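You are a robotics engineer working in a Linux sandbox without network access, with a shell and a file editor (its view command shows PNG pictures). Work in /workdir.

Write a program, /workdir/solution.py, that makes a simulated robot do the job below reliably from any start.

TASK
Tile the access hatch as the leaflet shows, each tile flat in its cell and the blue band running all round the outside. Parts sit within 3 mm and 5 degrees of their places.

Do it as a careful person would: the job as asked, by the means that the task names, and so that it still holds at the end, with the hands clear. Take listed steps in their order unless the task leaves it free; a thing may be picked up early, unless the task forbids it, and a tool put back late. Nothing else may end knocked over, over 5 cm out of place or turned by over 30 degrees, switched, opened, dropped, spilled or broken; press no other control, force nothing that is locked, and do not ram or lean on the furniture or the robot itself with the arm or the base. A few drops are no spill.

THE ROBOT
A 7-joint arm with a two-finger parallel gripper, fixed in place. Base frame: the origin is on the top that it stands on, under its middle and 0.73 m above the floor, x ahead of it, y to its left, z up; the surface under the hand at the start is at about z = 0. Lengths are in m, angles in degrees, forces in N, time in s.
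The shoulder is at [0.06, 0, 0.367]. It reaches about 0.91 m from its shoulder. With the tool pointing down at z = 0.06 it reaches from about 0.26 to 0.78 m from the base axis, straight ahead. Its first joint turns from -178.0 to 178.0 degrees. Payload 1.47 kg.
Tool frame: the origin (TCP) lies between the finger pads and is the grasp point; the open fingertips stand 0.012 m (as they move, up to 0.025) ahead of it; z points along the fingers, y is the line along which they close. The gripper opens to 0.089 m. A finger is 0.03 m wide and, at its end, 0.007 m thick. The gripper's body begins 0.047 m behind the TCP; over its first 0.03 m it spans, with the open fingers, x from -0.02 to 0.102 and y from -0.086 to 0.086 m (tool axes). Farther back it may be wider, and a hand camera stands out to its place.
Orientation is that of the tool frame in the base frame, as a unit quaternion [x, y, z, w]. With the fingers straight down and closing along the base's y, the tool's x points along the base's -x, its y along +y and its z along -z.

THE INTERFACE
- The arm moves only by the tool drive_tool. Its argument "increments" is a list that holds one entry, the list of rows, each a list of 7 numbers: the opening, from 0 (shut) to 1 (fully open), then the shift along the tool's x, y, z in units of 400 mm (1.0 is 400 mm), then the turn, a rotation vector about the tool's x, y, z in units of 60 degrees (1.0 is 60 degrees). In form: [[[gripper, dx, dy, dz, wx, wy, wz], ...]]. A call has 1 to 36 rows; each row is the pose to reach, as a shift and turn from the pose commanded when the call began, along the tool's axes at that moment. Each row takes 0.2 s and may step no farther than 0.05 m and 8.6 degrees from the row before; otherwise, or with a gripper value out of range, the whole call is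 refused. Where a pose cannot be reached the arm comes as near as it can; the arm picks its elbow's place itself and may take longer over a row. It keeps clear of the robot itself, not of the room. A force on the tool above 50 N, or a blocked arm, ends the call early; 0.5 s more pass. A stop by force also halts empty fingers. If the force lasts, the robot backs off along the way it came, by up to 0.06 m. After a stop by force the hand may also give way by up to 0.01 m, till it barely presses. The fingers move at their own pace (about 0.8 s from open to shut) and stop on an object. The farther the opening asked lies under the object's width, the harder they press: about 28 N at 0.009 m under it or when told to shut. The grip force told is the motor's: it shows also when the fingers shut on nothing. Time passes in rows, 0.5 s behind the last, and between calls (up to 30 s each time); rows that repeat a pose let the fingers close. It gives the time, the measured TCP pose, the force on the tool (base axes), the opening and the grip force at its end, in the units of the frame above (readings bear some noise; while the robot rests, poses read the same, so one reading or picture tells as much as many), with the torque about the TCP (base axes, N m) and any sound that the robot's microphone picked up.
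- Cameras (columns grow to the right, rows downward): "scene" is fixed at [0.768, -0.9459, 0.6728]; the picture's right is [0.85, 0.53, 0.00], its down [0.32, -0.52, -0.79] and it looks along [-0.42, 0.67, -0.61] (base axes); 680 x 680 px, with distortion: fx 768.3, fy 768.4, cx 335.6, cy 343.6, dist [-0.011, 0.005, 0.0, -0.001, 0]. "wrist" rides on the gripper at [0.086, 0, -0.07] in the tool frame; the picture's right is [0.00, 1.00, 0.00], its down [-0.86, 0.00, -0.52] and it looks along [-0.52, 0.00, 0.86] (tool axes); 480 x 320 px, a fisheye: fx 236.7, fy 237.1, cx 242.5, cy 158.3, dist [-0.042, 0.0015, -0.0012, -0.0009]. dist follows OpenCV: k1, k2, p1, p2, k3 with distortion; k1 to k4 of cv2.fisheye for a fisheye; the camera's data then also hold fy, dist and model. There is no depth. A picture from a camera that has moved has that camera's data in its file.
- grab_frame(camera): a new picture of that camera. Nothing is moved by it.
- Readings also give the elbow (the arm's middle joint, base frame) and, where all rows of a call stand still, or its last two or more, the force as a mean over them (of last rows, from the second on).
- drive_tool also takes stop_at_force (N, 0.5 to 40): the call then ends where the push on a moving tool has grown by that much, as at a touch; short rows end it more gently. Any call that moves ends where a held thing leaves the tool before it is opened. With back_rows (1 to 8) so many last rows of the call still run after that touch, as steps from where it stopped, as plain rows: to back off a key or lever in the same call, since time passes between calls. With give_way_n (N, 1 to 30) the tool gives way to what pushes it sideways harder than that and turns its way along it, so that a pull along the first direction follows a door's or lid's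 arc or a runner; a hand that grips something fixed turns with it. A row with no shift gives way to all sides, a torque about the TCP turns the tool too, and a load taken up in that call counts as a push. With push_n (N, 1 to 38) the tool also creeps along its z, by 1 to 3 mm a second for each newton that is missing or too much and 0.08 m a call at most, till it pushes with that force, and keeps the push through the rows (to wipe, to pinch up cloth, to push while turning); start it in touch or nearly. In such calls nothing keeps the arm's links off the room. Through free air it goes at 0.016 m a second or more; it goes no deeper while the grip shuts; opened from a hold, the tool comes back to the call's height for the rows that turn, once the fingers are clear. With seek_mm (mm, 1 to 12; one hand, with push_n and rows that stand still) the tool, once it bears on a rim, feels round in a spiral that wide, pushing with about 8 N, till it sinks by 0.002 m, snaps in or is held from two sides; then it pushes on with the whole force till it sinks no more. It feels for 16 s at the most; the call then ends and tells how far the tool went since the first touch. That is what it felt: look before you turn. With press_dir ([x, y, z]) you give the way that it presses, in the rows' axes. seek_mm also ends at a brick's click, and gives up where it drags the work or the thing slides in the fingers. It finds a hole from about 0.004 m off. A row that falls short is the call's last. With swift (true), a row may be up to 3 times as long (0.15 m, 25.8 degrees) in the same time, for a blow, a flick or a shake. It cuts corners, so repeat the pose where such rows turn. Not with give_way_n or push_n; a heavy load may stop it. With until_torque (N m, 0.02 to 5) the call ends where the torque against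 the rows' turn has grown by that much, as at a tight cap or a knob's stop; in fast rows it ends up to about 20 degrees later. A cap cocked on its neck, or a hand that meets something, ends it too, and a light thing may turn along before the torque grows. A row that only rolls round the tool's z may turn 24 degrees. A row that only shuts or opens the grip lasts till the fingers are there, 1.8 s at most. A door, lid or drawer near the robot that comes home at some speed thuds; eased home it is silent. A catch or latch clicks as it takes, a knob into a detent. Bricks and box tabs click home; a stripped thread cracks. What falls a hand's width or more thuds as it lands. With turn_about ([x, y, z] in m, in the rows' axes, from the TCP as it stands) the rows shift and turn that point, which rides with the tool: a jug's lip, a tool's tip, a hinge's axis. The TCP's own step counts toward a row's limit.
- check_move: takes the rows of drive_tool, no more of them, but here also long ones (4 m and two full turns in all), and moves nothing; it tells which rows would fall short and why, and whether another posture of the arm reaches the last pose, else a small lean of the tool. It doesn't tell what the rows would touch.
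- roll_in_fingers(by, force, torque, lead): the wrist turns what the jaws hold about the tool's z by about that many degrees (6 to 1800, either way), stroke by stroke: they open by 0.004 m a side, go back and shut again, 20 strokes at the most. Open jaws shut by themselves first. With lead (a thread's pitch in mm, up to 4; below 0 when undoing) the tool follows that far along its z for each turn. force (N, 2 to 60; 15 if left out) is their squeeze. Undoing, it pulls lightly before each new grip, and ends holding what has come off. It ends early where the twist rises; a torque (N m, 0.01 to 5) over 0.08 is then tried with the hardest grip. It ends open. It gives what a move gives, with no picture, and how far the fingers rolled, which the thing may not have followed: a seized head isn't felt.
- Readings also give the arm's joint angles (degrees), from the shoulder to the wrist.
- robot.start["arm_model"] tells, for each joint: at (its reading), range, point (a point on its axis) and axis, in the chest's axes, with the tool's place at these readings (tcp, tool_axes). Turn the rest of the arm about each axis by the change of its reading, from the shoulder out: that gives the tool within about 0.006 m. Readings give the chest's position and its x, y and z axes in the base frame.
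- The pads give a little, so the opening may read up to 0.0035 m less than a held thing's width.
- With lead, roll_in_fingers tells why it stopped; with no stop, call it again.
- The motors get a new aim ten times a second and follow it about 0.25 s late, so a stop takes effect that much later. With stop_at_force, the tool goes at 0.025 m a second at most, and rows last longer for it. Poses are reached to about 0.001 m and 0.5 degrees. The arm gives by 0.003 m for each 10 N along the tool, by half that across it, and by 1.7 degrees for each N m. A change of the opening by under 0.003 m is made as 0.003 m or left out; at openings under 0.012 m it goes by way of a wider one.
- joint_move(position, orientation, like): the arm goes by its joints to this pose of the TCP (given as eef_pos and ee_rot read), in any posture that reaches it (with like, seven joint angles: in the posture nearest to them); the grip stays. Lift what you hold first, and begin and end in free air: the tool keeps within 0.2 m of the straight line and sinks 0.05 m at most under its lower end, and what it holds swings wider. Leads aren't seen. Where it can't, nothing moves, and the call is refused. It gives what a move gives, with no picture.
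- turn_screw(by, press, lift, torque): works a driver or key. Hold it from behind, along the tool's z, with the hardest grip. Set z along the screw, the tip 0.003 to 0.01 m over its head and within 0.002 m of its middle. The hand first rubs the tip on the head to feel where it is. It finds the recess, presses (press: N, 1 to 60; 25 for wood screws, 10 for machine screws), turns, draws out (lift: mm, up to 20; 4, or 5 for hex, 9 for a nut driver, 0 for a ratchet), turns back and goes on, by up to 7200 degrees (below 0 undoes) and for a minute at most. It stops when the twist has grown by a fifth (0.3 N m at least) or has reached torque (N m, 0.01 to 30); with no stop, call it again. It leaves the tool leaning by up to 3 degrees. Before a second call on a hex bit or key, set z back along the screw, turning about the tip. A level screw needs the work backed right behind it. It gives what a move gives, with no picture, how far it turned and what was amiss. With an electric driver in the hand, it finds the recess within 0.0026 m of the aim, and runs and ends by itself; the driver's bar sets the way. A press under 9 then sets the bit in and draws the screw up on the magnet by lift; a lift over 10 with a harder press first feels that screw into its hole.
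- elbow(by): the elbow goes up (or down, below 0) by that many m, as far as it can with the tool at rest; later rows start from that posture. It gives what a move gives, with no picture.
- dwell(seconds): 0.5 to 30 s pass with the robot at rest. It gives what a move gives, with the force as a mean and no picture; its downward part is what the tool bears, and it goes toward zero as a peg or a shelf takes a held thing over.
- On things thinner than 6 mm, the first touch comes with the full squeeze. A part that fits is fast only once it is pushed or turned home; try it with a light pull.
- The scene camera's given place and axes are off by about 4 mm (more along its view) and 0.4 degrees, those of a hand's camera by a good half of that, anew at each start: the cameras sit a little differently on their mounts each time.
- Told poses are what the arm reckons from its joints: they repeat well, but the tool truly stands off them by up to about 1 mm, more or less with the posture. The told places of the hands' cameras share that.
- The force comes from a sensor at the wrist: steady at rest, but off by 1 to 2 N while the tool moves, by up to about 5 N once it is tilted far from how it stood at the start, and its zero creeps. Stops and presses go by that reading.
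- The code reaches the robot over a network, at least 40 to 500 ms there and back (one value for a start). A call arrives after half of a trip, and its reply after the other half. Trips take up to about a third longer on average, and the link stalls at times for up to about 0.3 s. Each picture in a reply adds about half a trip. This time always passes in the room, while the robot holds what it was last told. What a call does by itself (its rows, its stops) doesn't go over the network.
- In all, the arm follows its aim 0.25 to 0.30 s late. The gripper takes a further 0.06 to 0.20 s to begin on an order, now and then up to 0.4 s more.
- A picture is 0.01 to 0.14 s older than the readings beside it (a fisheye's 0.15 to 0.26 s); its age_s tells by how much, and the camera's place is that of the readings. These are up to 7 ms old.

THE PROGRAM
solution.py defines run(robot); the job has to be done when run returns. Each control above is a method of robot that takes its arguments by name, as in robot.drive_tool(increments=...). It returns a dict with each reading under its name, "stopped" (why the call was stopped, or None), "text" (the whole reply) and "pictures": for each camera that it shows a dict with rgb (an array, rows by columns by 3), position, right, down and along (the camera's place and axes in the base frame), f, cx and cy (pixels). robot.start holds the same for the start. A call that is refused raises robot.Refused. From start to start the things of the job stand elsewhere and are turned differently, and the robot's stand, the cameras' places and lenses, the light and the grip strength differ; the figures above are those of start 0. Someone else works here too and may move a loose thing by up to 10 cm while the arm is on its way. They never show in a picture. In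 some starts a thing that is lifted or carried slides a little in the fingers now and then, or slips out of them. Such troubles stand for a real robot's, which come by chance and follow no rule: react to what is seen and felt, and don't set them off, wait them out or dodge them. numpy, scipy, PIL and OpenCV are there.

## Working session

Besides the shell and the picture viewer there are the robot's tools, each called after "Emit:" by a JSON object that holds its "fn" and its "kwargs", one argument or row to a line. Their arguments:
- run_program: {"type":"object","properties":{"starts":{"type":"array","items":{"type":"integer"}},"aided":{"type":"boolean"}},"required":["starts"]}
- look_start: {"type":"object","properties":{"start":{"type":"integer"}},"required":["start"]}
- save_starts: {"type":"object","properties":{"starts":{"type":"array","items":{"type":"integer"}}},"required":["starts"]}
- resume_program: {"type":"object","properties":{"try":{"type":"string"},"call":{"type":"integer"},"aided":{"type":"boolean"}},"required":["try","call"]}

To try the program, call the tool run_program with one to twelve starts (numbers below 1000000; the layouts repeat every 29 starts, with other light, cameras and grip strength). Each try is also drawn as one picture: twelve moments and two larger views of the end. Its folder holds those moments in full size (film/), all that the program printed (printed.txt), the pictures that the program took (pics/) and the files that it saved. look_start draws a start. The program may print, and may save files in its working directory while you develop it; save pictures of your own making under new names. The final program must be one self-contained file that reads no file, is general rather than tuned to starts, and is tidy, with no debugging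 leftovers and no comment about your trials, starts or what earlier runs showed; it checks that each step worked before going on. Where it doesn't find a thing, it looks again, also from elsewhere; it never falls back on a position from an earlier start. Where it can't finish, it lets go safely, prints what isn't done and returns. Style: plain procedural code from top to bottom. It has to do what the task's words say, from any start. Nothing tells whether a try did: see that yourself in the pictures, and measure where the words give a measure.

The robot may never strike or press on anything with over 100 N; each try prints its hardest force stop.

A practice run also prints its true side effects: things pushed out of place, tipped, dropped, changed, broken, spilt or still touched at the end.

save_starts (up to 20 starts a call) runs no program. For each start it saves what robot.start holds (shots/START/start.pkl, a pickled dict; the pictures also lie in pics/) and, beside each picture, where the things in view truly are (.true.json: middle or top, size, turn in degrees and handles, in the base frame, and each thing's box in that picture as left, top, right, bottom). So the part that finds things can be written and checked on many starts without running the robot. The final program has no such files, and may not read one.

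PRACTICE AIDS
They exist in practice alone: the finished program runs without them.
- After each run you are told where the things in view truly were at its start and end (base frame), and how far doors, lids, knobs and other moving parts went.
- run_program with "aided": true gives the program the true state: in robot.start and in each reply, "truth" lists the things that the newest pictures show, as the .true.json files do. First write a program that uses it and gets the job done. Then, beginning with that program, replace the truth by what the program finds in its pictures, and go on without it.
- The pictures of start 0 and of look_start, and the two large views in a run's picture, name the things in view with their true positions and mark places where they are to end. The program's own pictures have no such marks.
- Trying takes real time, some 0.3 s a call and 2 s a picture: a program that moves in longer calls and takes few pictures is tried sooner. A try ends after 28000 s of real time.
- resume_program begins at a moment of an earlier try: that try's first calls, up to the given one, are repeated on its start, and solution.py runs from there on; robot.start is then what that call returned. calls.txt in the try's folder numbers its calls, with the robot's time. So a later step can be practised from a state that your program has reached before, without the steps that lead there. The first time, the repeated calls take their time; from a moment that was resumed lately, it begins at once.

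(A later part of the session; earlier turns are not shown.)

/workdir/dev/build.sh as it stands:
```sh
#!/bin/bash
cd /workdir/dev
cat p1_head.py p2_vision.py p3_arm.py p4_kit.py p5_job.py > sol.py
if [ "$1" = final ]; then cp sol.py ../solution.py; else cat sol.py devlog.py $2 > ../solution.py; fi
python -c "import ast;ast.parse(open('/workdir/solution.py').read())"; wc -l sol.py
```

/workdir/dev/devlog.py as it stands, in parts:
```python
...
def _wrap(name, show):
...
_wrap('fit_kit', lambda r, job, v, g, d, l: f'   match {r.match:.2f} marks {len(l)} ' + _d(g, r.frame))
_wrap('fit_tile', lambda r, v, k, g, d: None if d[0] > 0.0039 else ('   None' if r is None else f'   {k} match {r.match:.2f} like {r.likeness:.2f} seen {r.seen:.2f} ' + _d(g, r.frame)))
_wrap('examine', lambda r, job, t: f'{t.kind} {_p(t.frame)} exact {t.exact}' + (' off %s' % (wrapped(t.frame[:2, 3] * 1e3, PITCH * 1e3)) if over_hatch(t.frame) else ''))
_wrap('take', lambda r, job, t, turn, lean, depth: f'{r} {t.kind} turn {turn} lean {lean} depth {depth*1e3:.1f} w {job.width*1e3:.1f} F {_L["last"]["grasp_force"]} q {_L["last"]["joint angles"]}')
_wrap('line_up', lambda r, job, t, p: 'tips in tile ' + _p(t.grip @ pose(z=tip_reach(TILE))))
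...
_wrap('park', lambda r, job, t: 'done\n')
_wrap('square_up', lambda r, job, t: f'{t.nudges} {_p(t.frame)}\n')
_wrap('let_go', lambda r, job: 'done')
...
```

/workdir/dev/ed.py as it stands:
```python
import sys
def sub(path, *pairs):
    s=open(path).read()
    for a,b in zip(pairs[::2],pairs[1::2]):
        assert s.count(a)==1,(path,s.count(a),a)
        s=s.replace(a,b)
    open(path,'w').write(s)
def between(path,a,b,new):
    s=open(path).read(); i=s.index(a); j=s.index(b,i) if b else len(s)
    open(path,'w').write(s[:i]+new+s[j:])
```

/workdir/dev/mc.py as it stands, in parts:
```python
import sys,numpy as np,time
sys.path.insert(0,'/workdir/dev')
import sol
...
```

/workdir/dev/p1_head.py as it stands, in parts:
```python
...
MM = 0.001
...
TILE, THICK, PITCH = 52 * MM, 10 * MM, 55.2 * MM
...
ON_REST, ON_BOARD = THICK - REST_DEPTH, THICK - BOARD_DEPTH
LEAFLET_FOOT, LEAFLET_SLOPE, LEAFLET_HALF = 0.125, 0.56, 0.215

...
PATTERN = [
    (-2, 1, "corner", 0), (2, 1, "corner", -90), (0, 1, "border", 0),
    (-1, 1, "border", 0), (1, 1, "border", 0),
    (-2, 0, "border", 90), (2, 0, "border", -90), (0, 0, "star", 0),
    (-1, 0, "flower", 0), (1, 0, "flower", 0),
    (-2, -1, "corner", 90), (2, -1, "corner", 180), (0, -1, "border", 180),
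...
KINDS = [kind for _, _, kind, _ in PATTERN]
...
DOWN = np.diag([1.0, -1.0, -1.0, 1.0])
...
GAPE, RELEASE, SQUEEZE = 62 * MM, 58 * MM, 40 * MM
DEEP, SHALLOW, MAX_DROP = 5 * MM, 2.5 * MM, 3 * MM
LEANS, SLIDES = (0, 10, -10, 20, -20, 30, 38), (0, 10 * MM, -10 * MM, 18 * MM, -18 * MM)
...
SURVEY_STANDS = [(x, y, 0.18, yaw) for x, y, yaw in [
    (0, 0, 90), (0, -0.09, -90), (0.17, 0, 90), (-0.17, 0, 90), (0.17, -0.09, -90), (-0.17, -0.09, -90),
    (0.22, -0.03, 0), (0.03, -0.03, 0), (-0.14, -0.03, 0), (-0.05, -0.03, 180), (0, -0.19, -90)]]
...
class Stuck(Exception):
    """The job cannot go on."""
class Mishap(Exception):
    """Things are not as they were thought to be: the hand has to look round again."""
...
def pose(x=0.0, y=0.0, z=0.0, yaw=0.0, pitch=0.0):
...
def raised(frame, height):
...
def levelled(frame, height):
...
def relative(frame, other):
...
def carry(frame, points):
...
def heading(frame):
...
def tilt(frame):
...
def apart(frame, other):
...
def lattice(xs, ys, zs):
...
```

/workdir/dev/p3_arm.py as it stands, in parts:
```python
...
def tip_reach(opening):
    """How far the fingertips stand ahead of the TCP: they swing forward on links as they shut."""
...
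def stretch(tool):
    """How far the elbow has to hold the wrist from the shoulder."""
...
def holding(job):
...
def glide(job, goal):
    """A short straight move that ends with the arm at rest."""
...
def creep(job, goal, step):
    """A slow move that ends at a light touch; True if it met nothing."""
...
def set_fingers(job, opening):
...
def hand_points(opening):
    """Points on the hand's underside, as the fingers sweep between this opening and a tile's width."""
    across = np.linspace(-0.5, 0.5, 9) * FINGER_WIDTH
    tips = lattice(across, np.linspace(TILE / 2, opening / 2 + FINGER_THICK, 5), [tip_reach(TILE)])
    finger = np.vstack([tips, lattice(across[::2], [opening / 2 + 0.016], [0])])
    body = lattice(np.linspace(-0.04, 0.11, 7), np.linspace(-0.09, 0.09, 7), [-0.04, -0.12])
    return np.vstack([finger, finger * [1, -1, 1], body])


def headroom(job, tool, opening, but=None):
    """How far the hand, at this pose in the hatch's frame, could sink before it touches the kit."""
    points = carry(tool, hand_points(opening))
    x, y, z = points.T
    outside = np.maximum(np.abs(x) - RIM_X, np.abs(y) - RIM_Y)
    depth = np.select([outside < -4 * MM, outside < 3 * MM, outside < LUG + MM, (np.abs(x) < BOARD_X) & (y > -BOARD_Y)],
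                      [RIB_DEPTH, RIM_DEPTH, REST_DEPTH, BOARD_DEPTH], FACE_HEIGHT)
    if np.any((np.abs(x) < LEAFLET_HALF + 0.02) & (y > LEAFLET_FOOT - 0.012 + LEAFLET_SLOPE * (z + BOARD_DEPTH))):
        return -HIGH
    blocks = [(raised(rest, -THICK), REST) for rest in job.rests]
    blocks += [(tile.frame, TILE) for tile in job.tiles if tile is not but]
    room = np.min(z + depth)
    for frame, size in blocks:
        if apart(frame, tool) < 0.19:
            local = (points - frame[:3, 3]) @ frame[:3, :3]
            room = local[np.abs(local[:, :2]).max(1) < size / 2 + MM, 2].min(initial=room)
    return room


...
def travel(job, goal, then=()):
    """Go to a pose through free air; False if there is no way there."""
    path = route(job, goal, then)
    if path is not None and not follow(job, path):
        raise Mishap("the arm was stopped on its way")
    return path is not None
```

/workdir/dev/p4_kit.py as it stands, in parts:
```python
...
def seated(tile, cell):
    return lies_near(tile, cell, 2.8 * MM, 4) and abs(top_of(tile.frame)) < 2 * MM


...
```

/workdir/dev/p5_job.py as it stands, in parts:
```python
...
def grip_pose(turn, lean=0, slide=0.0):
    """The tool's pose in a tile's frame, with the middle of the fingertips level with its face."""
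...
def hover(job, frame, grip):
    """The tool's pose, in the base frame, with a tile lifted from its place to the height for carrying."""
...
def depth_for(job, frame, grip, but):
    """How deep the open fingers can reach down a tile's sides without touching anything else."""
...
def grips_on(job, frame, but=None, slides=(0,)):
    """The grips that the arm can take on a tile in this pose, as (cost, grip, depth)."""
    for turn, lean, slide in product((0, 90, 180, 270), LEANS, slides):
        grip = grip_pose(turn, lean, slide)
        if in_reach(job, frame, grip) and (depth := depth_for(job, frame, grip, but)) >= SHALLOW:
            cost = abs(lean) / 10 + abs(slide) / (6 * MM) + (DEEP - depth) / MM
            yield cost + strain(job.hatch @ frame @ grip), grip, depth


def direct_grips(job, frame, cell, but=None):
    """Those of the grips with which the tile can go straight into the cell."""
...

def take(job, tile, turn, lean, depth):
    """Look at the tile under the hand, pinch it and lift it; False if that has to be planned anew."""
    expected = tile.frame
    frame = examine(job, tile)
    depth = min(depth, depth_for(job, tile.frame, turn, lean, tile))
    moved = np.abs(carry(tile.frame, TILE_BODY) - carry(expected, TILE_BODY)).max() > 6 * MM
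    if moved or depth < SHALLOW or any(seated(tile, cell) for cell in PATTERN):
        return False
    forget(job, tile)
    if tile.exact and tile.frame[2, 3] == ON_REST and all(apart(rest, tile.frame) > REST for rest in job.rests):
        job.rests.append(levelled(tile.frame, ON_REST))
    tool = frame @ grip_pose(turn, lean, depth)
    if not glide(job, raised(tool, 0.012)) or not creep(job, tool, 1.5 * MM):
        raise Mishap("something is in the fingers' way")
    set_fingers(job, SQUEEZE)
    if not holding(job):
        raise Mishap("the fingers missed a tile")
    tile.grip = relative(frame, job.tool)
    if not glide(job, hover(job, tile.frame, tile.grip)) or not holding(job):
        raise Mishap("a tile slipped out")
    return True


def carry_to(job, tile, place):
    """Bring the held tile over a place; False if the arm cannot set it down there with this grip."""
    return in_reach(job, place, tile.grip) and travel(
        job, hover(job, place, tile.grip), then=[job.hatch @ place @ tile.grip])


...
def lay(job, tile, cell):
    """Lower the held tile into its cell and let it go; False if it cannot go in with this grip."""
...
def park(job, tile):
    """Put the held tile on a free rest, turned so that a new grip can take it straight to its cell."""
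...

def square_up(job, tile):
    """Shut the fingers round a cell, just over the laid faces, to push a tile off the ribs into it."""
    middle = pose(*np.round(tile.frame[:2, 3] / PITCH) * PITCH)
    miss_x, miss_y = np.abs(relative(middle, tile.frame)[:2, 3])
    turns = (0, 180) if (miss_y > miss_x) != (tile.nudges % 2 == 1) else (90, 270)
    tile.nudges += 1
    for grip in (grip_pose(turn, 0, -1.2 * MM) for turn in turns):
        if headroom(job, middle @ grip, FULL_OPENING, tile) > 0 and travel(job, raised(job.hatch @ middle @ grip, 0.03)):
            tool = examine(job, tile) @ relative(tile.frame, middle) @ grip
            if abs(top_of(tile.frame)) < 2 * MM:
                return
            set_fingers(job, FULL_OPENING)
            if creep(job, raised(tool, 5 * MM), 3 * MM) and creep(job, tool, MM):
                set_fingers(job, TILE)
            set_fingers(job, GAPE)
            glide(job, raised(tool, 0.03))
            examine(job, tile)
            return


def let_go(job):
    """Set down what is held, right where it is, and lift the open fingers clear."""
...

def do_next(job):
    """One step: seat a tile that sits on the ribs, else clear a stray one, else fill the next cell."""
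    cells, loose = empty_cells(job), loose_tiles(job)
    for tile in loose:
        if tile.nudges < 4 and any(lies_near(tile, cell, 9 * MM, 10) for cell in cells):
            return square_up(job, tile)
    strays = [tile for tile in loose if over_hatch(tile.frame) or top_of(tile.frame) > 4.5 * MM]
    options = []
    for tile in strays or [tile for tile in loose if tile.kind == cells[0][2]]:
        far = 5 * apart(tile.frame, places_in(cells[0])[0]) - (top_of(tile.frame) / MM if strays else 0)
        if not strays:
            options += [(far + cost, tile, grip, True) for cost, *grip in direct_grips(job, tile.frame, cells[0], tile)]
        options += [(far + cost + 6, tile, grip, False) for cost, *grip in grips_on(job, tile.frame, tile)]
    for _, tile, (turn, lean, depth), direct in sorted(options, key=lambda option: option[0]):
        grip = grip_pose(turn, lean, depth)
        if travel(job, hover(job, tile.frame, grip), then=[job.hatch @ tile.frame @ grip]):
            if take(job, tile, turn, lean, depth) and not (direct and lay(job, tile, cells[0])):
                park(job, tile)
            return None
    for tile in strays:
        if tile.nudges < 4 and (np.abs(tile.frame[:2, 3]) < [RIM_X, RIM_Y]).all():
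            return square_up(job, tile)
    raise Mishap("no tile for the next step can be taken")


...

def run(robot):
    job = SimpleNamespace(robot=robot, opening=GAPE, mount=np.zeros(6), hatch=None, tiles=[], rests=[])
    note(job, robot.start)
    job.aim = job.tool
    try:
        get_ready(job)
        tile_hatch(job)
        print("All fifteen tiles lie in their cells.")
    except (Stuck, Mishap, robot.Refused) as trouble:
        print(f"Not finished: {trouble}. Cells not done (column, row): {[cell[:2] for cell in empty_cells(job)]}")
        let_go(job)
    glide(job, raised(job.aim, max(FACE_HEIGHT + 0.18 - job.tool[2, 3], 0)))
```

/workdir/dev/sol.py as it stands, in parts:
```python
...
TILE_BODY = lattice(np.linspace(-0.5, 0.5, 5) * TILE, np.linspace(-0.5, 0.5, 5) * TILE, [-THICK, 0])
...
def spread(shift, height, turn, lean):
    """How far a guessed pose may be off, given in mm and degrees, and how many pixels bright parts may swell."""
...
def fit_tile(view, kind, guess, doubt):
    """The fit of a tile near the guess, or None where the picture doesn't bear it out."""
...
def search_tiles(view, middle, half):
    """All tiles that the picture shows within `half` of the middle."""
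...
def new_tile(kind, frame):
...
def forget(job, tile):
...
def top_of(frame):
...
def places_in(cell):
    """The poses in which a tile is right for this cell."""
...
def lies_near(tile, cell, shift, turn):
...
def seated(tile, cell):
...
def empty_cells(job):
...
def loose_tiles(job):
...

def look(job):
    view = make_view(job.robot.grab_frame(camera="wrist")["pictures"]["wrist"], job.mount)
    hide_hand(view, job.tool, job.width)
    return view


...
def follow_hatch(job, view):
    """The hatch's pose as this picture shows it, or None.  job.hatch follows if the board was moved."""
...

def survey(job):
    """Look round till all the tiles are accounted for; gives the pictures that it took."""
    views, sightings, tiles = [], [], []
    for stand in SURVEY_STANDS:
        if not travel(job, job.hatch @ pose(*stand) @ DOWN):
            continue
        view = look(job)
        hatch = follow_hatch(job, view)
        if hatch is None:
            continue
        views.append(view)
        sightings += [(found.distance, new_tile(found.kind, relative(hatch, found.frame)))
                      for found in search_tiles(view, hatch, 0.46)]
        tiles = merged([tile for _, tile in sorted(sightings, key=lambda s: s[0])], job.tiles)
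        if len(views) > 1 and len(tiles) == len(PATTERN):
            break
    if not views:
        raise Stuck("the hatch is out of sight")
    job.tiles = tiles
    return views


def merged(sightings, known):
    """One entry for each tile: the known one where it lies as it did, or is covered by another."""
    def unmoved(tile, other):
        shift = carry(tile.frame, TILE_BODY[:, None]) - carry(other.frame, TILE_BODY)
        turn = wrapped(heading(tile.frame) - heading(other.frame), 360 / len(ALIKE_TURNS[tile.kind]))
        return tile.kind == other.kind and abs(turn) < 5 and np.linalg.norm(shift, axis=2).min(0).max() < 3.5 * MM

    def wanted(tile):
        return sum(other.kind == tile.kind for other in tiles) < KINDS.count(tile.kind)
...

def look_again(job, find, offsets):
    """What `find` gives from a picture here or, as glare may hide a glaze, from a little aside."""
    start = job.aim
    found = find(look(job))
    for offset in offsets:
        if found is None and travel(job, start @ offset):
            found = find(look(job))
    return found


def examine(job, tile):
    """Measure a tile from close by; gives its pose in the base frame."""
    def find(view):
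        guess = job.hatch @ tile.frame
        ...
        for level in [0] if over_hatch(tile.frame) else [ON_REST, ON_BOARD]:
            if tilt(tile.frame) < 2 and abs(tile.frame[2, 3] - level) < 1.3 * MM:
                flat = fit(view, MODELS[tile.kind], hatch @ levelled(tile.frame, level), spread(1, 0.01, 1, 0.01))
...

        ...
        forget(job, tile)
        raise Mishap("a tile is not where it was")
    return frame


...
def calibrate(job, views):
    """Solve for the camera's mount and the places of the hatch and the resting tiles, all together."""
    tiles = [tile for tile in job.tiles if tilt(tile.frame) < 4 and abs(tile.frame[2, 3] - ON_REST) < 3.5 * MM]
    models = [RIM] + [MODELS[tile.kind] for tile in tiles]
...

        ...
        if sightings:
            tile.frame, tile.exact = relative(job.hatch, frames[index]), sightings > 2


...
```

View /tmp/a.png

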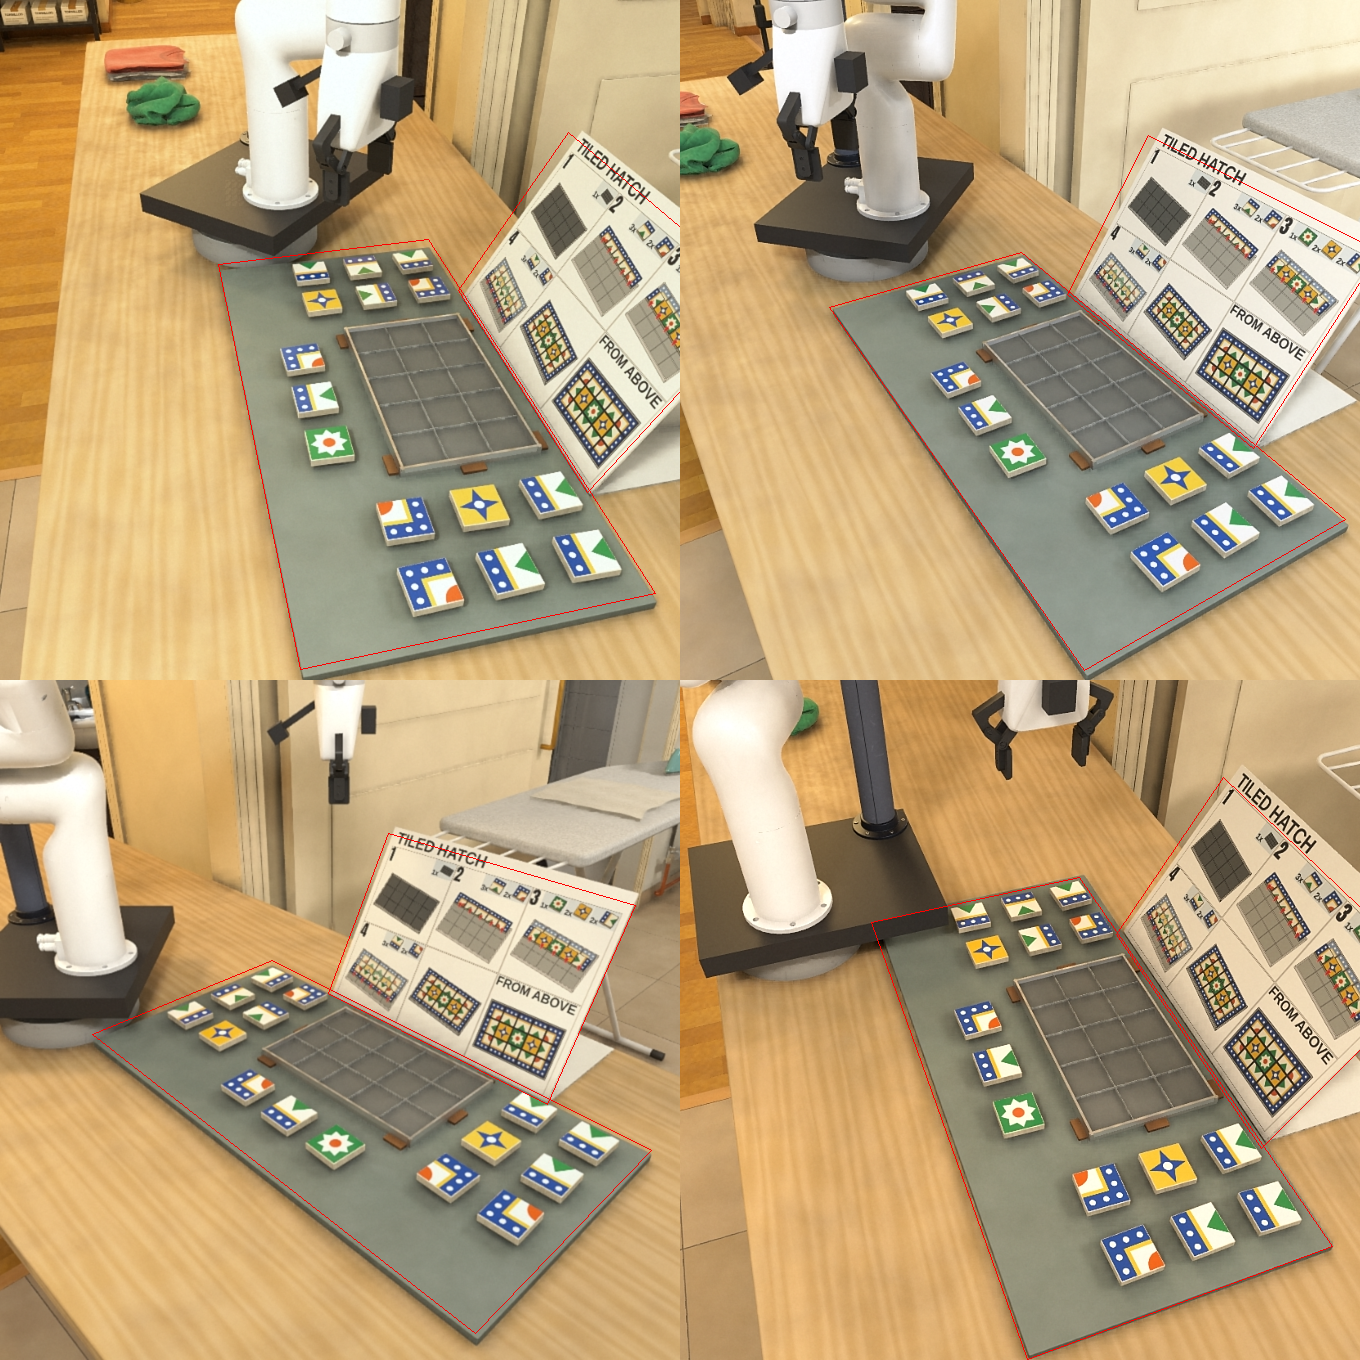

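```bash
cd /workdir/dev; cat > /tmp/e.py <<'E'
import sys; sys.path.insert(0,'/workdir/dev')
from ed import *
sub('p1_head.py','0.125, 0.56, 0.215','0.125, 0.56, 0.21',
'DEEP, SHALLOW, MAX_DROP = 5 * MM, 2.5 * MM, 3 * MM','DEEP, SHALLOW, BAREST, MAX_DROP = 5 * MM, 2.5 * MM, 1.6 * MM, 3 * MM')
sub('p3_arm.py','''    body = lattice(np.linspace(-0.04, 0.11, 7), np.linspace(-0.09, 0.09, 7), [-0.04, -0.12])
    return np.vstack([finger, finger * [1, -1, 1], body])''',
'''    body = [lattice(np.linspace(back, 0.11, 7), np.linspace(-0.086, 0.086, 7), [height])
            for back, height in ((-0.02, -0.045), (-0.045, -0.08), (-0.05, -0.13))]
    return np.vstack([finger, finger * [1, -1, 1], *body])''',
'LEAFLET_HALF + 0.02','LEAFLET_HALF + 0.015')
between('p4_kit.py','def survey','def look_again','''def survey(job):
    """Look round till all the tiles are accounted for; gives the pictures that it took."""
    views, sightings, unmoved, unseen = [], [], [], job.tiles
    for stand in SURVEY_STANDS:
        if not travel(job, job.hatch @ pose(*stand) @ DOWN):
            continue
        view = look(job)
        hatch = follow_hatch(job, view)
        if hatch is None:
            continue
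        views.append(view)
        unmoved += [tile for tile in unseen if still_there(view, hatch, tile)]
        unseen = [tile for tile in unseen if all(tile is not other for other in unmoved)]
        sightings += [(found.distance, new_tile(found.kind, relative(hatch, found.frame)))
                      for found in search_tiles(view, hatch, 0.46)]
        tiles = unmoved.copy()
        for _, tile in sorted(sightings, key=lambda s: s[0]):
            if missing(tiles, tile.kind) and all(apart(tile.frame, other.frame) > 0.025 for other in tiles):
                tiles.append(tile)
        laid = [tile for tile in unseen if any(seated(tile, cell) for cell in PATTERN)]
        covered = [tile for tile in laid if any(apart(tile.frame, other.frame) < 0.05 for other in tiles)]
        if len(views) > 1 and len(completed(tiles, covered)) == len(PATTERN):
            break
    if not views:
        raise Stuck("the hatch is out of sight")
    job.tiles = completed(tiles, covered + [tile for tile in laid if all(tile is not other for other in covered)])
    return views


''')
sub('p4_kit.py','def survey','''def still_there(view, hatch, tile):
    found = fit_tile(view, tile.kind, hatch @ tile.frame, spread(1.5, 1, 1.5, 1))
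    return found is not None and min(found.match, found.likeness) > 0.76 and apart(found.frame, hatch @ tile.frame) < 3 * MM


def missing(tiles, kind):
    return sum(tile.kind == kind for tile in tiles) < KINDS.count(kind)


def completed(tiles, spares):
    """The tiles, with those of the spares added whose kind is still short."""
    tiles = tiles.copy()
    for tile in spares:
        if missing(tiles, tile.kind):
            tiles.append(tile)
    return tiles


def survey''',
'''            if tilt(tile.frame) < 2 and abs(tile.frame[2, 3] - level) < 1.3 * MM:''',
'''            if tilt(tile.frame) < 2.5 and -2.5 * MM < tile.frame[2, 3] - level < 1.3 * MM:''',
'''        raise Mishap("a tile is not where it was")
    return frame''','''        raise Mishap("a tile is not where it was")
    job.tiles = [other for other in job.tiles if other is tile or not same_tile(other, tile)]
    return frame''',
'''def look(job):''','''def astray(tile):
    """True for a loose tile that is not known to lie flat on a rest."""
    return tile.frame[2, 3] != ON_REST


def same_tile(tile, other):
    return tile.kind == other.kind and np.linalg.norm(tile.frame[:3, 3] - other.frame[:3, 3]) < 6 * MM


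def look(job):''',
'''            tile.frame, tile.exact = relative(job.hatch, frames[index]), sightings > 2''',
'''            tile.frame, tile.exact = levelled(relative(job.hatch, frames[index]), ON_REST), sightings > 2''',
'abs(tile.frame[2, 3] - ON_REST) < 3.5 * MM]','abs(tile.frame[2, 3] - ON_REST) < 4 * MM]')
sub('p5_job.py','''(depth := depth_for(job, frame, grip, but)) >= SHALLOW:
            cost = abs(lean) / 10 + abs(slide) / (6 * MM) + (DEEP - depth) / MM''','''(depth := depth_for(job, frame, grip, but)) >= BAREST:
            cost = abs(lean) / 10 + abs(slide) / (6 * MM) + ((DEEP - depth) / (1.5 * MM)) ** 2''')
between('p5_job.py','def take','def carry_to','''def take(job, tile, grip, depth):
    """Look at the tile under the hand, pinch it and lift it; False if that has to be planned anew."""
    expected, was_astray = tile.frame, astray(tile)
    frame = examine(job, tile)
    depth = min(depth, depth_for(job, tile.frame, grip, tile))
    moved = np.abs(carry(tile.frame, TILE_BODY) - carry(expected, TILE_BODY)).max() > 5 * MM
    if moved or astray(tile) != was_astray or any(seated(tile, cell) for cell in PATTERN):
        return False
    job.failed.append(tile.frame @ grip)
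    if depth < BAREST:
        return False
    forget(job, tile)
    tool = frame @ raised(grip, -depth)
    if not glide(job, raised(tool, 0.012)) or not creep(job, tool, 1.5 * MM):
        raise Mishap("something is in the fingers' way")
    set_fingers(job, SQUEEZE)
    if not holding(job):
        raise Mishap("the fingers missed a tile")
    tile.grip = relative(frame, job.tool)
    if not glide(job, hover(job, tile.frame, tile.grip)) or not holding(job):
        raise Mishap("a tile slipped out")
    job.failed.clear()
    return True


''')
sub('p5_job.py','''(grip_pose(turn, 0, -1.2 * MM) for turn in turns)''','''(raised(grip_pose(turn), 1.2 * MM) for turn in turns)''')
between('p5_job.py','def do_next','def run(','''def approach(job, options):
    """Bring the hand over the cheapest of these (cost, tile, grip, ...) that it can get to, or give None."""
    def cost(option):
        tool = option[1].frame @ option[2]
        return option[0] + 3 * sum(np.abs(relative(tool, other) - np.eye(4)).max() < 0.05
                                   and apart(tool, other) < 5 * MM for other in job.failed)

    for _, tile, grip, depth, direct in sorted(options, key=cost):
        if travel(job, hover(job, tile.frame, grip), then=[job.hatch @ tile.frame @ raised(grip, -depth)]):
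            return tile, grip, depth, direct
    return None


def do_next(job):
    """One step: seat a tile that sits on the ribs, else clear a stray one, else fill the next cell."""
    cell, loose = empty_cells(job)[0], loose_tiles(job)
    middle = places_in(cell)[0]
    for tile in loose:
        if not astray(tile) and all(apart(tile.frame, rest) > 0.06 for rest in job.rests):
            job.rests.append(tile.frame)
        if tile.nudges < 4 and lies_near(tile, cell, 9 * MM, 10):
            return square_up(job, tile, middle)
    choice = approach(job, [(cost - top_of(tile.frame) / MM, tile, grip, depth, False)
                            for tile in loose if astray(tile)
                            for cost, grip, depth in grips_on(job, tile.frame, tile, SLIDES)])
    if choice is None and all(apart(tile.frame, middle) > 0.07 for tile in loose):
        options = []
        for tile in (tile for tile in loose if tile.kind == cell[2]):
            far = 5 * apart(tile.frame, middle)
            options += [(far + cost, tile, *grip, True) for cost, *grip in direct_grips(job, tile.frame, cell, tile)]
            options += [(far + cost + 8, tile, *grip, False) for cost, *grip in grips_on(job, tile.frame, tile)]
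        choice = approach(job, options)
    if choice is None:
        raise Mishap("no tile for the next step can be taken")
    tile, grip, depth, direct = choice
    if take(job, tile, grip, depth) and not (direct and lay(job, tile, cell)):
        park(job, tile)
        if direct or len(job.tiles) < len(PATTERN):
            survey(job)
    return None


def tile_hatch(job):
    """Fill the cells in their order, then look the whole hatch over."""
    least, steps, mishaps = len(PATTERN), 0, 0
    while empty_cells(job):
        try:
            do_next(job)
            if not empty_cells(job):
                survey(job)
        except Mishap as mishap:
            mishaps += 1
            print(f"Looking round again: {mishap}.")
            let_go(job)
            survey(job)
        steps += 1
        if len(empty_cells(job)) < least:
            least, steps, mishaps = len(empty_cells(job)), 0, 0
        if steps > 35 or mishaps > 10:
            raise Stuck("the next cell cannot be filled")


''')
sub('p5_job.py','tiles=[], rests=[])','tiles=[], rests=[], failed=[])',
'''def square_up(job, tile):''','''def square_up(job, tile, middle):''',
'''    middle = pose(*np.round(tile.frame[:2, 3] / PITCH) * PITCH)
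''','')
sub('devlog.py',"lambda r, job, t, turn, lean, depth: f'{r} {t.kind} turn {turn} lean {lean} depth","lambda r, job, t, g, depth: f'{r} {t.kind} turn {heading(g):.0f} lean {np.degrees(np.arcsin(g[2,0])):.0f} slide {np.linalg.norm((g@pose(z=tip_reach(TILE)))[:2,3])*1e3:.0f} str {stretch(job.tool):.3f} depth",
"_wrap('square_up', lambda r, job, t:","_wrap('square_up', lambda r, job, t, m:",
"None if d[0] > 0.0039 else","None if d[0] > 0.0039 or d[0] < 0.0016 else")
E
python /tmp/e.py; ./build.sh; cd ..; python dev/mc.py 800; python -m pyflakes dev/sol.py
```

```text
1136 sol.py
A ['4:20/0.170', '12:20/0.192', '16:0/0.175', '17:0/0.163', '18:0/0.185', '18:0/0.229', '20:0/0.581', '19:0/0.590', '10:0/0.609', '4:10/0.623', '4:20/0.594', '2:20/0.612', '21:0/0.369', '21:0/0.453', '21:0/0.287']
B ['8:10/0.172', '10:10/0.178', '16:0/0.174', '21:0/0.210', '21:0/0.215', '14:0/0.242', '13:10/0.588', '14:10/0.590', '7:10/0.603', '3:30/0.605', '3:30/0.607', '1:30/0.619', '21:0/0.425', '21:0/0.508', '21:0/0.342']
C ['5:20/0.180', '16:10/0.182', '16:0/0.214', '17:0/0.173', '28:0/0.209', '18:0/0.263', '20:0/0.585', '17:0/0.599', '9:10/0.584', '4:20/0.589', '4:20/0.603', '2:30/0.599', '21:0/0.369', '21:0/0.452', '21:0/0.286']
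D ['19:0/0.202', '21:0/0.283', '15:0/0.366', '21:0/0.220', '21:0/0.298', '13:0/0.378', '21:0/0.526', '22:0/0.568', '10:0/0.617', '15:0/0.602', '13:10/0.602', '6:20/0.620', '28:0/0.315', '21:0/0.387', '28:0/0.249']
B 13 (-55 -56 4.0|-87 t4) 
1 of 800 without slides 7 62.12151837348938
python3.13: No module named pyflakes
```

```bash
cd /workdir/dev; cat > /tmp/e.py <<'E'
import sys; sys.path.insert(0,'/workdir/dev')
from ed import *
sub('p4_kit.py','''    return lies_near(tile, cell, 2.8 * MM, 4) and abs(top_of(tile.frame)) < 2 * MM''','''    return tile.exact and lies_near(tile, cell, 2.8 * MM, 4)''')
sub('p5_job.py','''            if abs(top_of(tile.frame)) < 2 * MM:''','''            if tile.exact:''')
sub('p3_arm.py','''        raise Mishap("the arm was stopped on its way")''','''        raise Mishap("a tile slipped out" if job.opening == SQUEEZE and not holding(job) else "the arm was stopped")''')
E
python /tmp/e.py; ./build.sh
```

```text
1136 sol.py
```

Emit:
{"fn": "run_program", "kwargs": {
  "starts": [1,2,5,6]
}}

```text
start 1: the program ran to its end; ended at 666 s after 357 calls; force stops 0; side effects: none; picture: runs/011_start1/film.png
truly, at the start (base frame, m): corner tile middle [0.354, -0.092, 0.023], turned -135.0 degrees; corner tile middle [0.286, -0.343, 0.023], turned 46.0 degrees; corner tile middle [0.537, -0.516, 0.023], turned -137.0 degrees; corner tile middle [0.597, -0.576, 0.023], turned 47.0 degrees; border tile middle [0.293, -0.152, 0.023], turned -45.0 degrees; border tile middle [0.658, -0.396, 0.023], turned 137.0 degrees; border tile middle [0.293, -0.032, 0.023], turned -132.0 degrees; border tile middle [0.718, -0.456, 0.023], turned 133.0 degrees; border tile middle [0.233, -0.092, 0.023], turned 45.0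 degrees; border tile middle [0.346, -0.403, 0.023], turned 134.0 degrees; border tile middle [0.173, -0.152, 0.023], turned -137.0 degrees; border tile middle [0.657, -0.516, 0.023], turned 137.0 degrees; flower tile middle [0.597, -0.456, 0.023], turned -137.0 degrees; flower tile middle [0.233, -0.212, 0.023], turned -135.0 degrees; star tile middle [0.406, -0.463, 0.023], turned 132.0 degrees; tile hatch job board middle [0.414, -0.336, 0.009], turned -45.0 degrees
truly, at the end (base frame, m): corner tile middle [0.42, -0.172, 0.024], turned -45.0 degrees; corner tile middle [0.578, -0.329, 0.024], turned -135.0 degrees; corner tile middle [0.342, -0.251, 0.024], turned 45.0 degrees; corner tile middle [0.499, -0.408, 0.024], turned 135.0 degrees; border tile middle [0.499, -0.251, 0.024], turned -45.0 degrees; border tile middle [0.382, -0.211, 0.024], turned 45.0 degrees; border tile middle [0.46, -0.211, 0.024], turned -45.0 degrees; border tile middle [0.459, -0.369, 0.024], turned 135.0 degrees; border tile middle [0.538, -0.368, 0.024], turned -135.0 degrees; border tile middle [0.538, -0.29, 0.024], turned -45.0 degrees; border tile middle [0.42, -0.33, 0.024], turned 135.0 degrees; border tile middle [0.381, -0.29, 0.024], turned 136.0 degrees; flower tile middle [0.499, -0.329, 0.024], turned -135.0 degrees; flower tile middle [0.421, -0.251, 0.024], turned -135.0 degrees; star tile middle [0.46, -0.29, 0.024], turned -135.0 degrees; tile hatch job board middle [0.414, -0.336, 0.009], turned -45.0 degrees
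All fifteen tiles lie in their cells.

start 2: the program ran to its end; ended at 730 s after 433 calls; force stops 0; side effects: none; picture: runs/011_start2/film.png
truly, at the start (base frame, m): corner tile middle [0.389, 0.014, 0.023], turned -135.0 degrees; corner tile middle [0.322, -0.237, 0.023], turned 46.0 degrees; corner tile middle [0.573, -0.41, 0.023], turned -137.0 degrees; corner tile middle [0.633, -0.47, 0.023], turned 47.0 degrees; border tile middle [0.329, -0.046, 0.023], turned -45.0 degrees; border tile middle [0.693, -0.29, 0.023], turned 137.0 degrees; border tile middle [0.329, 0.074, 0.023], turned -132.0 degrees; border tile middle [0.753, -0.35, 0.023], turned 133.0 degrees; border tile middle [0.269, 0.014, 0.023], turned 45.0 degrees; border tile middle [0.382, -0.297, 0.023], turned 134.0 degrees; border tile middle [0.209, -0.046, 0.023], turned -137.0 degrees; border tile middle [0.693, -0.41, 0.023], turned 137.0 degrees; flower tile middle [0.633, -0.35, 0.023], turned -137.0 degrees; flower tile middle [0.269, -0.106, 0.023], turned -135.0 degrees; star tile middle [0.442, -0.357, 0.023], turned 132.0 degrees; leaflet middle [0.648, -0.031, 0.133], turned -45.0 degrees
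truly, at the end (base frame, m): corner tile middle [0.377, -0.145, 0.024], turned 45.0 degrees; corner tile middle [0.456, -0.066, 0.024], turned -45.0 degrees; corner tile middle [0.612, -0.224, 0.024], turned -135.0 degrees; corner tile middle [0.534, -0.302, 0.024], turned 135.0 degrees; border tile middle [0.534, -0.144, 0.024], turned -45.0 degrees; border tile middle [0.573, -0.263, 0.024], turned -135.0 degrees; border tile middle [0.573, -0.184, 0.024], turned -45.0 degrees; border tile middle [0.494, -0.262, 0.024], turned 135.0 degrees; border tile middle [0.416, -0.105, 0.024], turned 45.0 degrees; border tile middle [0.495, -0.106, 0.024], turned -45.0 degrees; border tile middle [0.416, -0.184, 0.024], turned 135.0 degrees; border tile middle [0.456, -0.223, 0.024], turned 135.0 degrees; flower tile middle [0.534, -0.223, 0.024], turned -135.0 degrees; flower tile middle [0.455, -0.144, 0.024], turned -135.0 degrees; star tile middle [0.494, -0.184, 0.024], turned -135.0 degrees; tile hatch job board middle [0.449, -0.23, 0.009], turned -45.0 degrees
Looking round again: a tile slipped out.
Looking round again: something is in the fingers' way.
Looking round again: a tile slipped out.
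Looking round again: a tile slipped out.
All fifteen tiles lie in their cells.

start 5: the program ran to its end; ended at 658 s after 384 calls; force stops 0; side effects: none; picture: runs/011_start5/film.png
truly, at the start (base frame, m): corner tile middle [0.354, -0.092, 0.023], turned -135.0 degrees; corner tile middle [0.286, -0.343, 0.023], turned 46.0 degrees; corner tile middle [0.537, -0.516, 0.023], turned -137.0 degrees; corner tile middle [0.597, -0.576, 0.023], turned 47.0 degrees; border tile middle [0.293, -0.152, 0.023], turned -45.0 degrees; border tile middle [0.658, -0.396, 0.023], turned 137.0 degrees; border tile middle [0.293, -0.032, 0.023], turned -132.0 degrees; border tile middle [0.718, -0.456, 0.023], turned 133.0 degrees; border tile middle [0.233, -0.092, 0.023], turned 45.0 degrees; border tile middle [0.346, -0.403, 0.023], turned 134.0 degrees; border tile middle [0.173, -0.152, 0.023], turned -137.0 degrees; border tile middle [0.657, -0.516, 0.023], turned 137.0 degrees; flower tile middle [0.597, -0.456, 0.023], turned -137.0 degrees; flower tile middle [0.233, -0.212, 0.023], turned -135.0 degrees; star tile middle [0.406, -0.463, 0.023], turned 132.0 degrees; leaflet middle [0.613, -0.137, 0.133], turned -45.0 degrees
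truly, at the end (base frame, m): corner tile middle [0.42, -0.172, 0.024], turned -45.0 degrees; corner tile middle [0.577, -0.329, 0.024], turned -135.0 degrees; corner tile middle [0.342, -0.251, 0.024], turned 45.0 degrees; corner tile middle [0.499, -0.409, 0.024], turned 135.0 degrees; border tile middle [0.499, -0.25, 0.024], turned -45.0 degrees; border tile middle [0.381, -0.211, 0.024], turned 45.0 degrees; border tile middle [0.46, -0.211, 0.024], turned -45.0 degrees; border tile middle [0.459, -0.369, 0.024], turned 135.0 degrees; border tile middle [0.539, -0.369, 0.024], turned -135.0 degrees; border tile middle [0.538, -0.29, 0.024], turned -45.0 degrees; border tile middle [0.421, -0.33, 0.024], turned 135.0 degrees; border tile middle [0.381, -0.29, 0.024], turned 135.0 degrees; flower tile middle [0.499, -0.33, 0.024], turned -135.0 degrees; flower tile middle [0.421, -0.251, 0.024], turned -135.0 degrees; star tile middle [0.46, -0.29, 0.024], turned -135.0 degrees; tile hatch job board middle [0.414, -0.336, 0.009], turned -45.0 degrees
Looking round again: a tile slipped out.
Looking round again: a tile slipped out.
All fifteen tiles lie in their cells.

start 6: the program ran to its end; ended at 652 s after 368 calls; force stops 0; side effects: none; picture: runs/011_start6/film.png
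truly, at the start (base frame, m): corner tile middle [0.389, 0.014, 0.023], turned -135.0 degrees; corner tile middle [0.322, -0.237, 0.023], turned 46.0 degrees; corner tile middle [0.573, -0.41, 0.023], turned -137.0 degrees; corner tile middle [0.633, -0.47, 0.023], turned 47.0 degrees; border tile middle [0.329, -0.046, 0.023], turned -45.0 degrees; border tile middle [0.693, -0.29, 0.023], turned 137.0 degrees; border tile middle [0.329, 0.074, 0.023], turned -132.0 degrees; border tile middle [0.753, -0.35, 0.023], turned 133.0 degrees; border tile middle [0.269, 0.014, 0.023], turned 45.0 degrees; border tile middle [0.382, -0.297, 0.023], turned 134.0 degrees; border tile middle [0.209, -0.046, 0.023], turned -137.0 degrees; border tile middle [0.693, -0.41, 0.023], turned 137.0 degrees; flower tile middle [0.633, -0.35, 0.023], turned -137.0 degrees; flower tile middle [0.269, -0.106, 0.023], turned -135.0 degrees; star tile middle [0.442, -0.357, 0.023], turned 132.0 degrees; leaflet middle [0.648, -0.031, 0.133], turned -45.0 degrees
truly, at the end (base frame, m): corner tile middle [0.376, -0.145, 0.024], turned 45.0 degrees; corner tile middle [0.455, -0.066, 0.024], turned -44.0 degrees; corner tile middle [0.613, -0.223, 0.024], turned -135.0 degrees; corner tile middle [0.533, -0.302, 0.024], turned 135.0 degrees; border tile middle [0.534, -0.145, 0.024], turned -45.0 degrees; border tile middle [0.573, -0.263, 0.024], turned -135.0 degrees; border tile middle [0.573, -0.183, 0.024], turned -45.0 degrees; border tile middle [0.495, -0.263, 0.024], turned 135.0 degrees; border tile middle [0.417, -0.106, 0.024], turned 45.0 degrees; border tile middle [0.495, -0.105, 0.024], turned -45.0 degrees; border tile middle [0.416, -0.184, 0.024], turned 136.0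 degrees; border tile middle [0.456, -0.223, 0.024], turned 135.0 degrees; flower tile middle [0.534, -0.223, 0.024], turned -135.0 degrees; flower tile middle [0.456, -0.145, 0.024], turned -135.0 degrees; star tile middle [0.496, -0.184, 0.024], turned -135.0 degrees; tile hatch job board middle [0.449, -0.23, 0.009], turned -45.0 degrees
Looking round again: the fingers missed a tile.
Looking round again: the fingers missed a tile.
All fifteen tiles lie in their cells.
```

```bash
cd /workdir; python dev/summ.py 011 | cut -c1-220
```

```text
== 011_start1 [ 357  666.0] cpu total 28.217715502 | lays 15 parks 4 line_ups 16 squares 0 surveys 3 noroute 1
   off rms [0.17 0.33] mean [0.1  0.15] max [0.42 0.56] | depth [2.5, 2.7, 3.0, 3.5] | [' [-1.06 -4.07 -1.5  -1.2   2.32  2.47] (459.9 -290.6 29.5 | -45.0 t0.0']
   [ 319  586.3] lay False (1, -1, 'border', 180) NOT SEATED
== 011_start2 [ 433  730.1] cpu total 45.769860846 | lays 15 parks 5 line_ups 15 squares 0 surveys 6 noroute 1
   off rms [0.32 0.32] mean [-0.13 -0.21] max [0.7  0.68] | depth [1.9, 2.6, 2.8, 3.0] | [' [ 0.26 -1.21 -0.23  4.84  4.31  0.55] (495.7 -184.8 28.6 | -45.0 t0.0']
   [  86  150.8]   STOPPED stopped in row 23: the held thing left the tool; the commanded pose is now the measured one
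   [  86  150.8] follow FAILED [-15.86 -26.62  -0.4 ] [ -0.01   0.03 -25.41][-43.7, 27.4, 23.0, 133.2, -26.4, 23.6, -108.1] 
   [  86  150.8] lay RAISED Mishap('a tile slipped out')
   [ 182  315.9] take RAISED Mishap("something is in the fingers' way")
   [ 193  337.6] take False star turn 0 lean 0 slide 0 str 0.449 depth 5.0 w 61.9 F 0.1 q [16.4, 69.0, -69.1, 109.9, 75.2, 63.7, -38.5] 
   [ 236  400.9]   STOPPED stopped in row 4: the held thing left the tool; the commanded pose is now the measured one
   [ 236  400.9] follow FAILED [ 43.3  -57.56  -0.3 ] [-0.06  0.15 -1.1 ][18.5, 69.9, -63.5, 92.9, 68.8, 64.3, -18.6] 
   [ 236  400.9] lay RAISED Mishap('a tile slipped out')
   [ 247  424.2] take False flower turn 0 lean 0 slide 0 str 0.555 depth 5.0 w 61.9 F 0.0 q [10.2, 74.8, -65.2, 80.8, 71.1, 69.4, -16.1] 
   [ 322  541.9]   STOPPED stopped in row 6: the held thing left the tool; the commanded pose is now the measured one
   [ 322  541.9] follow FAILED [ 56.9  -40.95   0.6 ] [-0.06 -0.15  0.03][27.2, 66.6, -66.4, 109.4, 73.4, 61.3, -118.0] 
   [ 322  541.9] lay RAISED Mishap('a tile slipped out')
== 011_start5 [ 384  657.9] cpu total 34.534474766 | lays 15 parks 4 line_ups 15 squares 0 surveys 4 noroute 1
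   off rms [0.41 0.33] mean [0.16 0.01] max [0.87 0.78] | depth [1.8, 1.9, 2.3, 2.4] | [' [-0.42  0.99  1.66  4.6  -4.41 -3.99] (459.2 -290.2 28.8 | -45.2 t0.0']
   [ 103  187.9]   STOPPED stopped in row 12: the held thing left the tool; the commanded pose is now the measured one
   [ 103  187.9] follow FAILED [-106.36  -60.73   -0.2 ] [ 0.12  0.05 98.84][-29.0, 34.0, -14.0, 118.0, 15.8, 29.9, -18.3] 
   [ 103  187.9] lay RAISED Mishap('a tile slipped out')
   [ 236  407.0]   STOPPED stopped in row 6: the held thing left the tool; the commanded pose is now the measured one
   [ 236  407.0] follow FAILED [-0.1 -0.1 -0.1] [0.11 0.04 0.  ][-36.9, 70.9, -22.4, 50.7, 24.3, 62.1, 80.8] 
   [ 236  407.0] take RAISED Mishap('a tile slipped out')
   [ 247  433.1] take False corner turn 90 lean 10 slide 0 str 0.584 depth 5.0 w 62.2 F 0.1 q [-50.1, 57.7, 3.7, 74.6, -4.2, 37.8, 1.3] 
== 011_start6 [ 368  651.6] cpu total 33.852989109 | lays 15 parks 3 line_ups 15 squares 0 surveys 4 noroute 1
   off rms [0.32 0.36] mean [-0.21 -0.13] max [0.84 0.85] | depth [2.2, 2.3, 2.3, 2.8] | [' [-0.5   1.44  4.85  1.85 -6.45  2.34] (494.0 -183.3 28.5 | -44.7 t0.0']
   [ 186  337.2] take RAISED Mishap('the fingers missed a tile')
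   [ 197  363.6] take False flower turn 90 lean 0 slide 0 str 0.599 depth 5.0 w 61.9 F 0.1 q [-41.0, 60.7, 15.9, 67.6, -17.5, 54.2, -65.3] 
   [ 203  371.5] take RAISED Mishap('the fingers missed a tile')
   [ 214  394.3] take False flower turn 0 lean 0 slide 0 str 0.609 depth 5.0 w 61.9 F 0.0 q [-41.2, 63.3, 17.4, 62.8, -18.9, 57.8, 24.5] 
```

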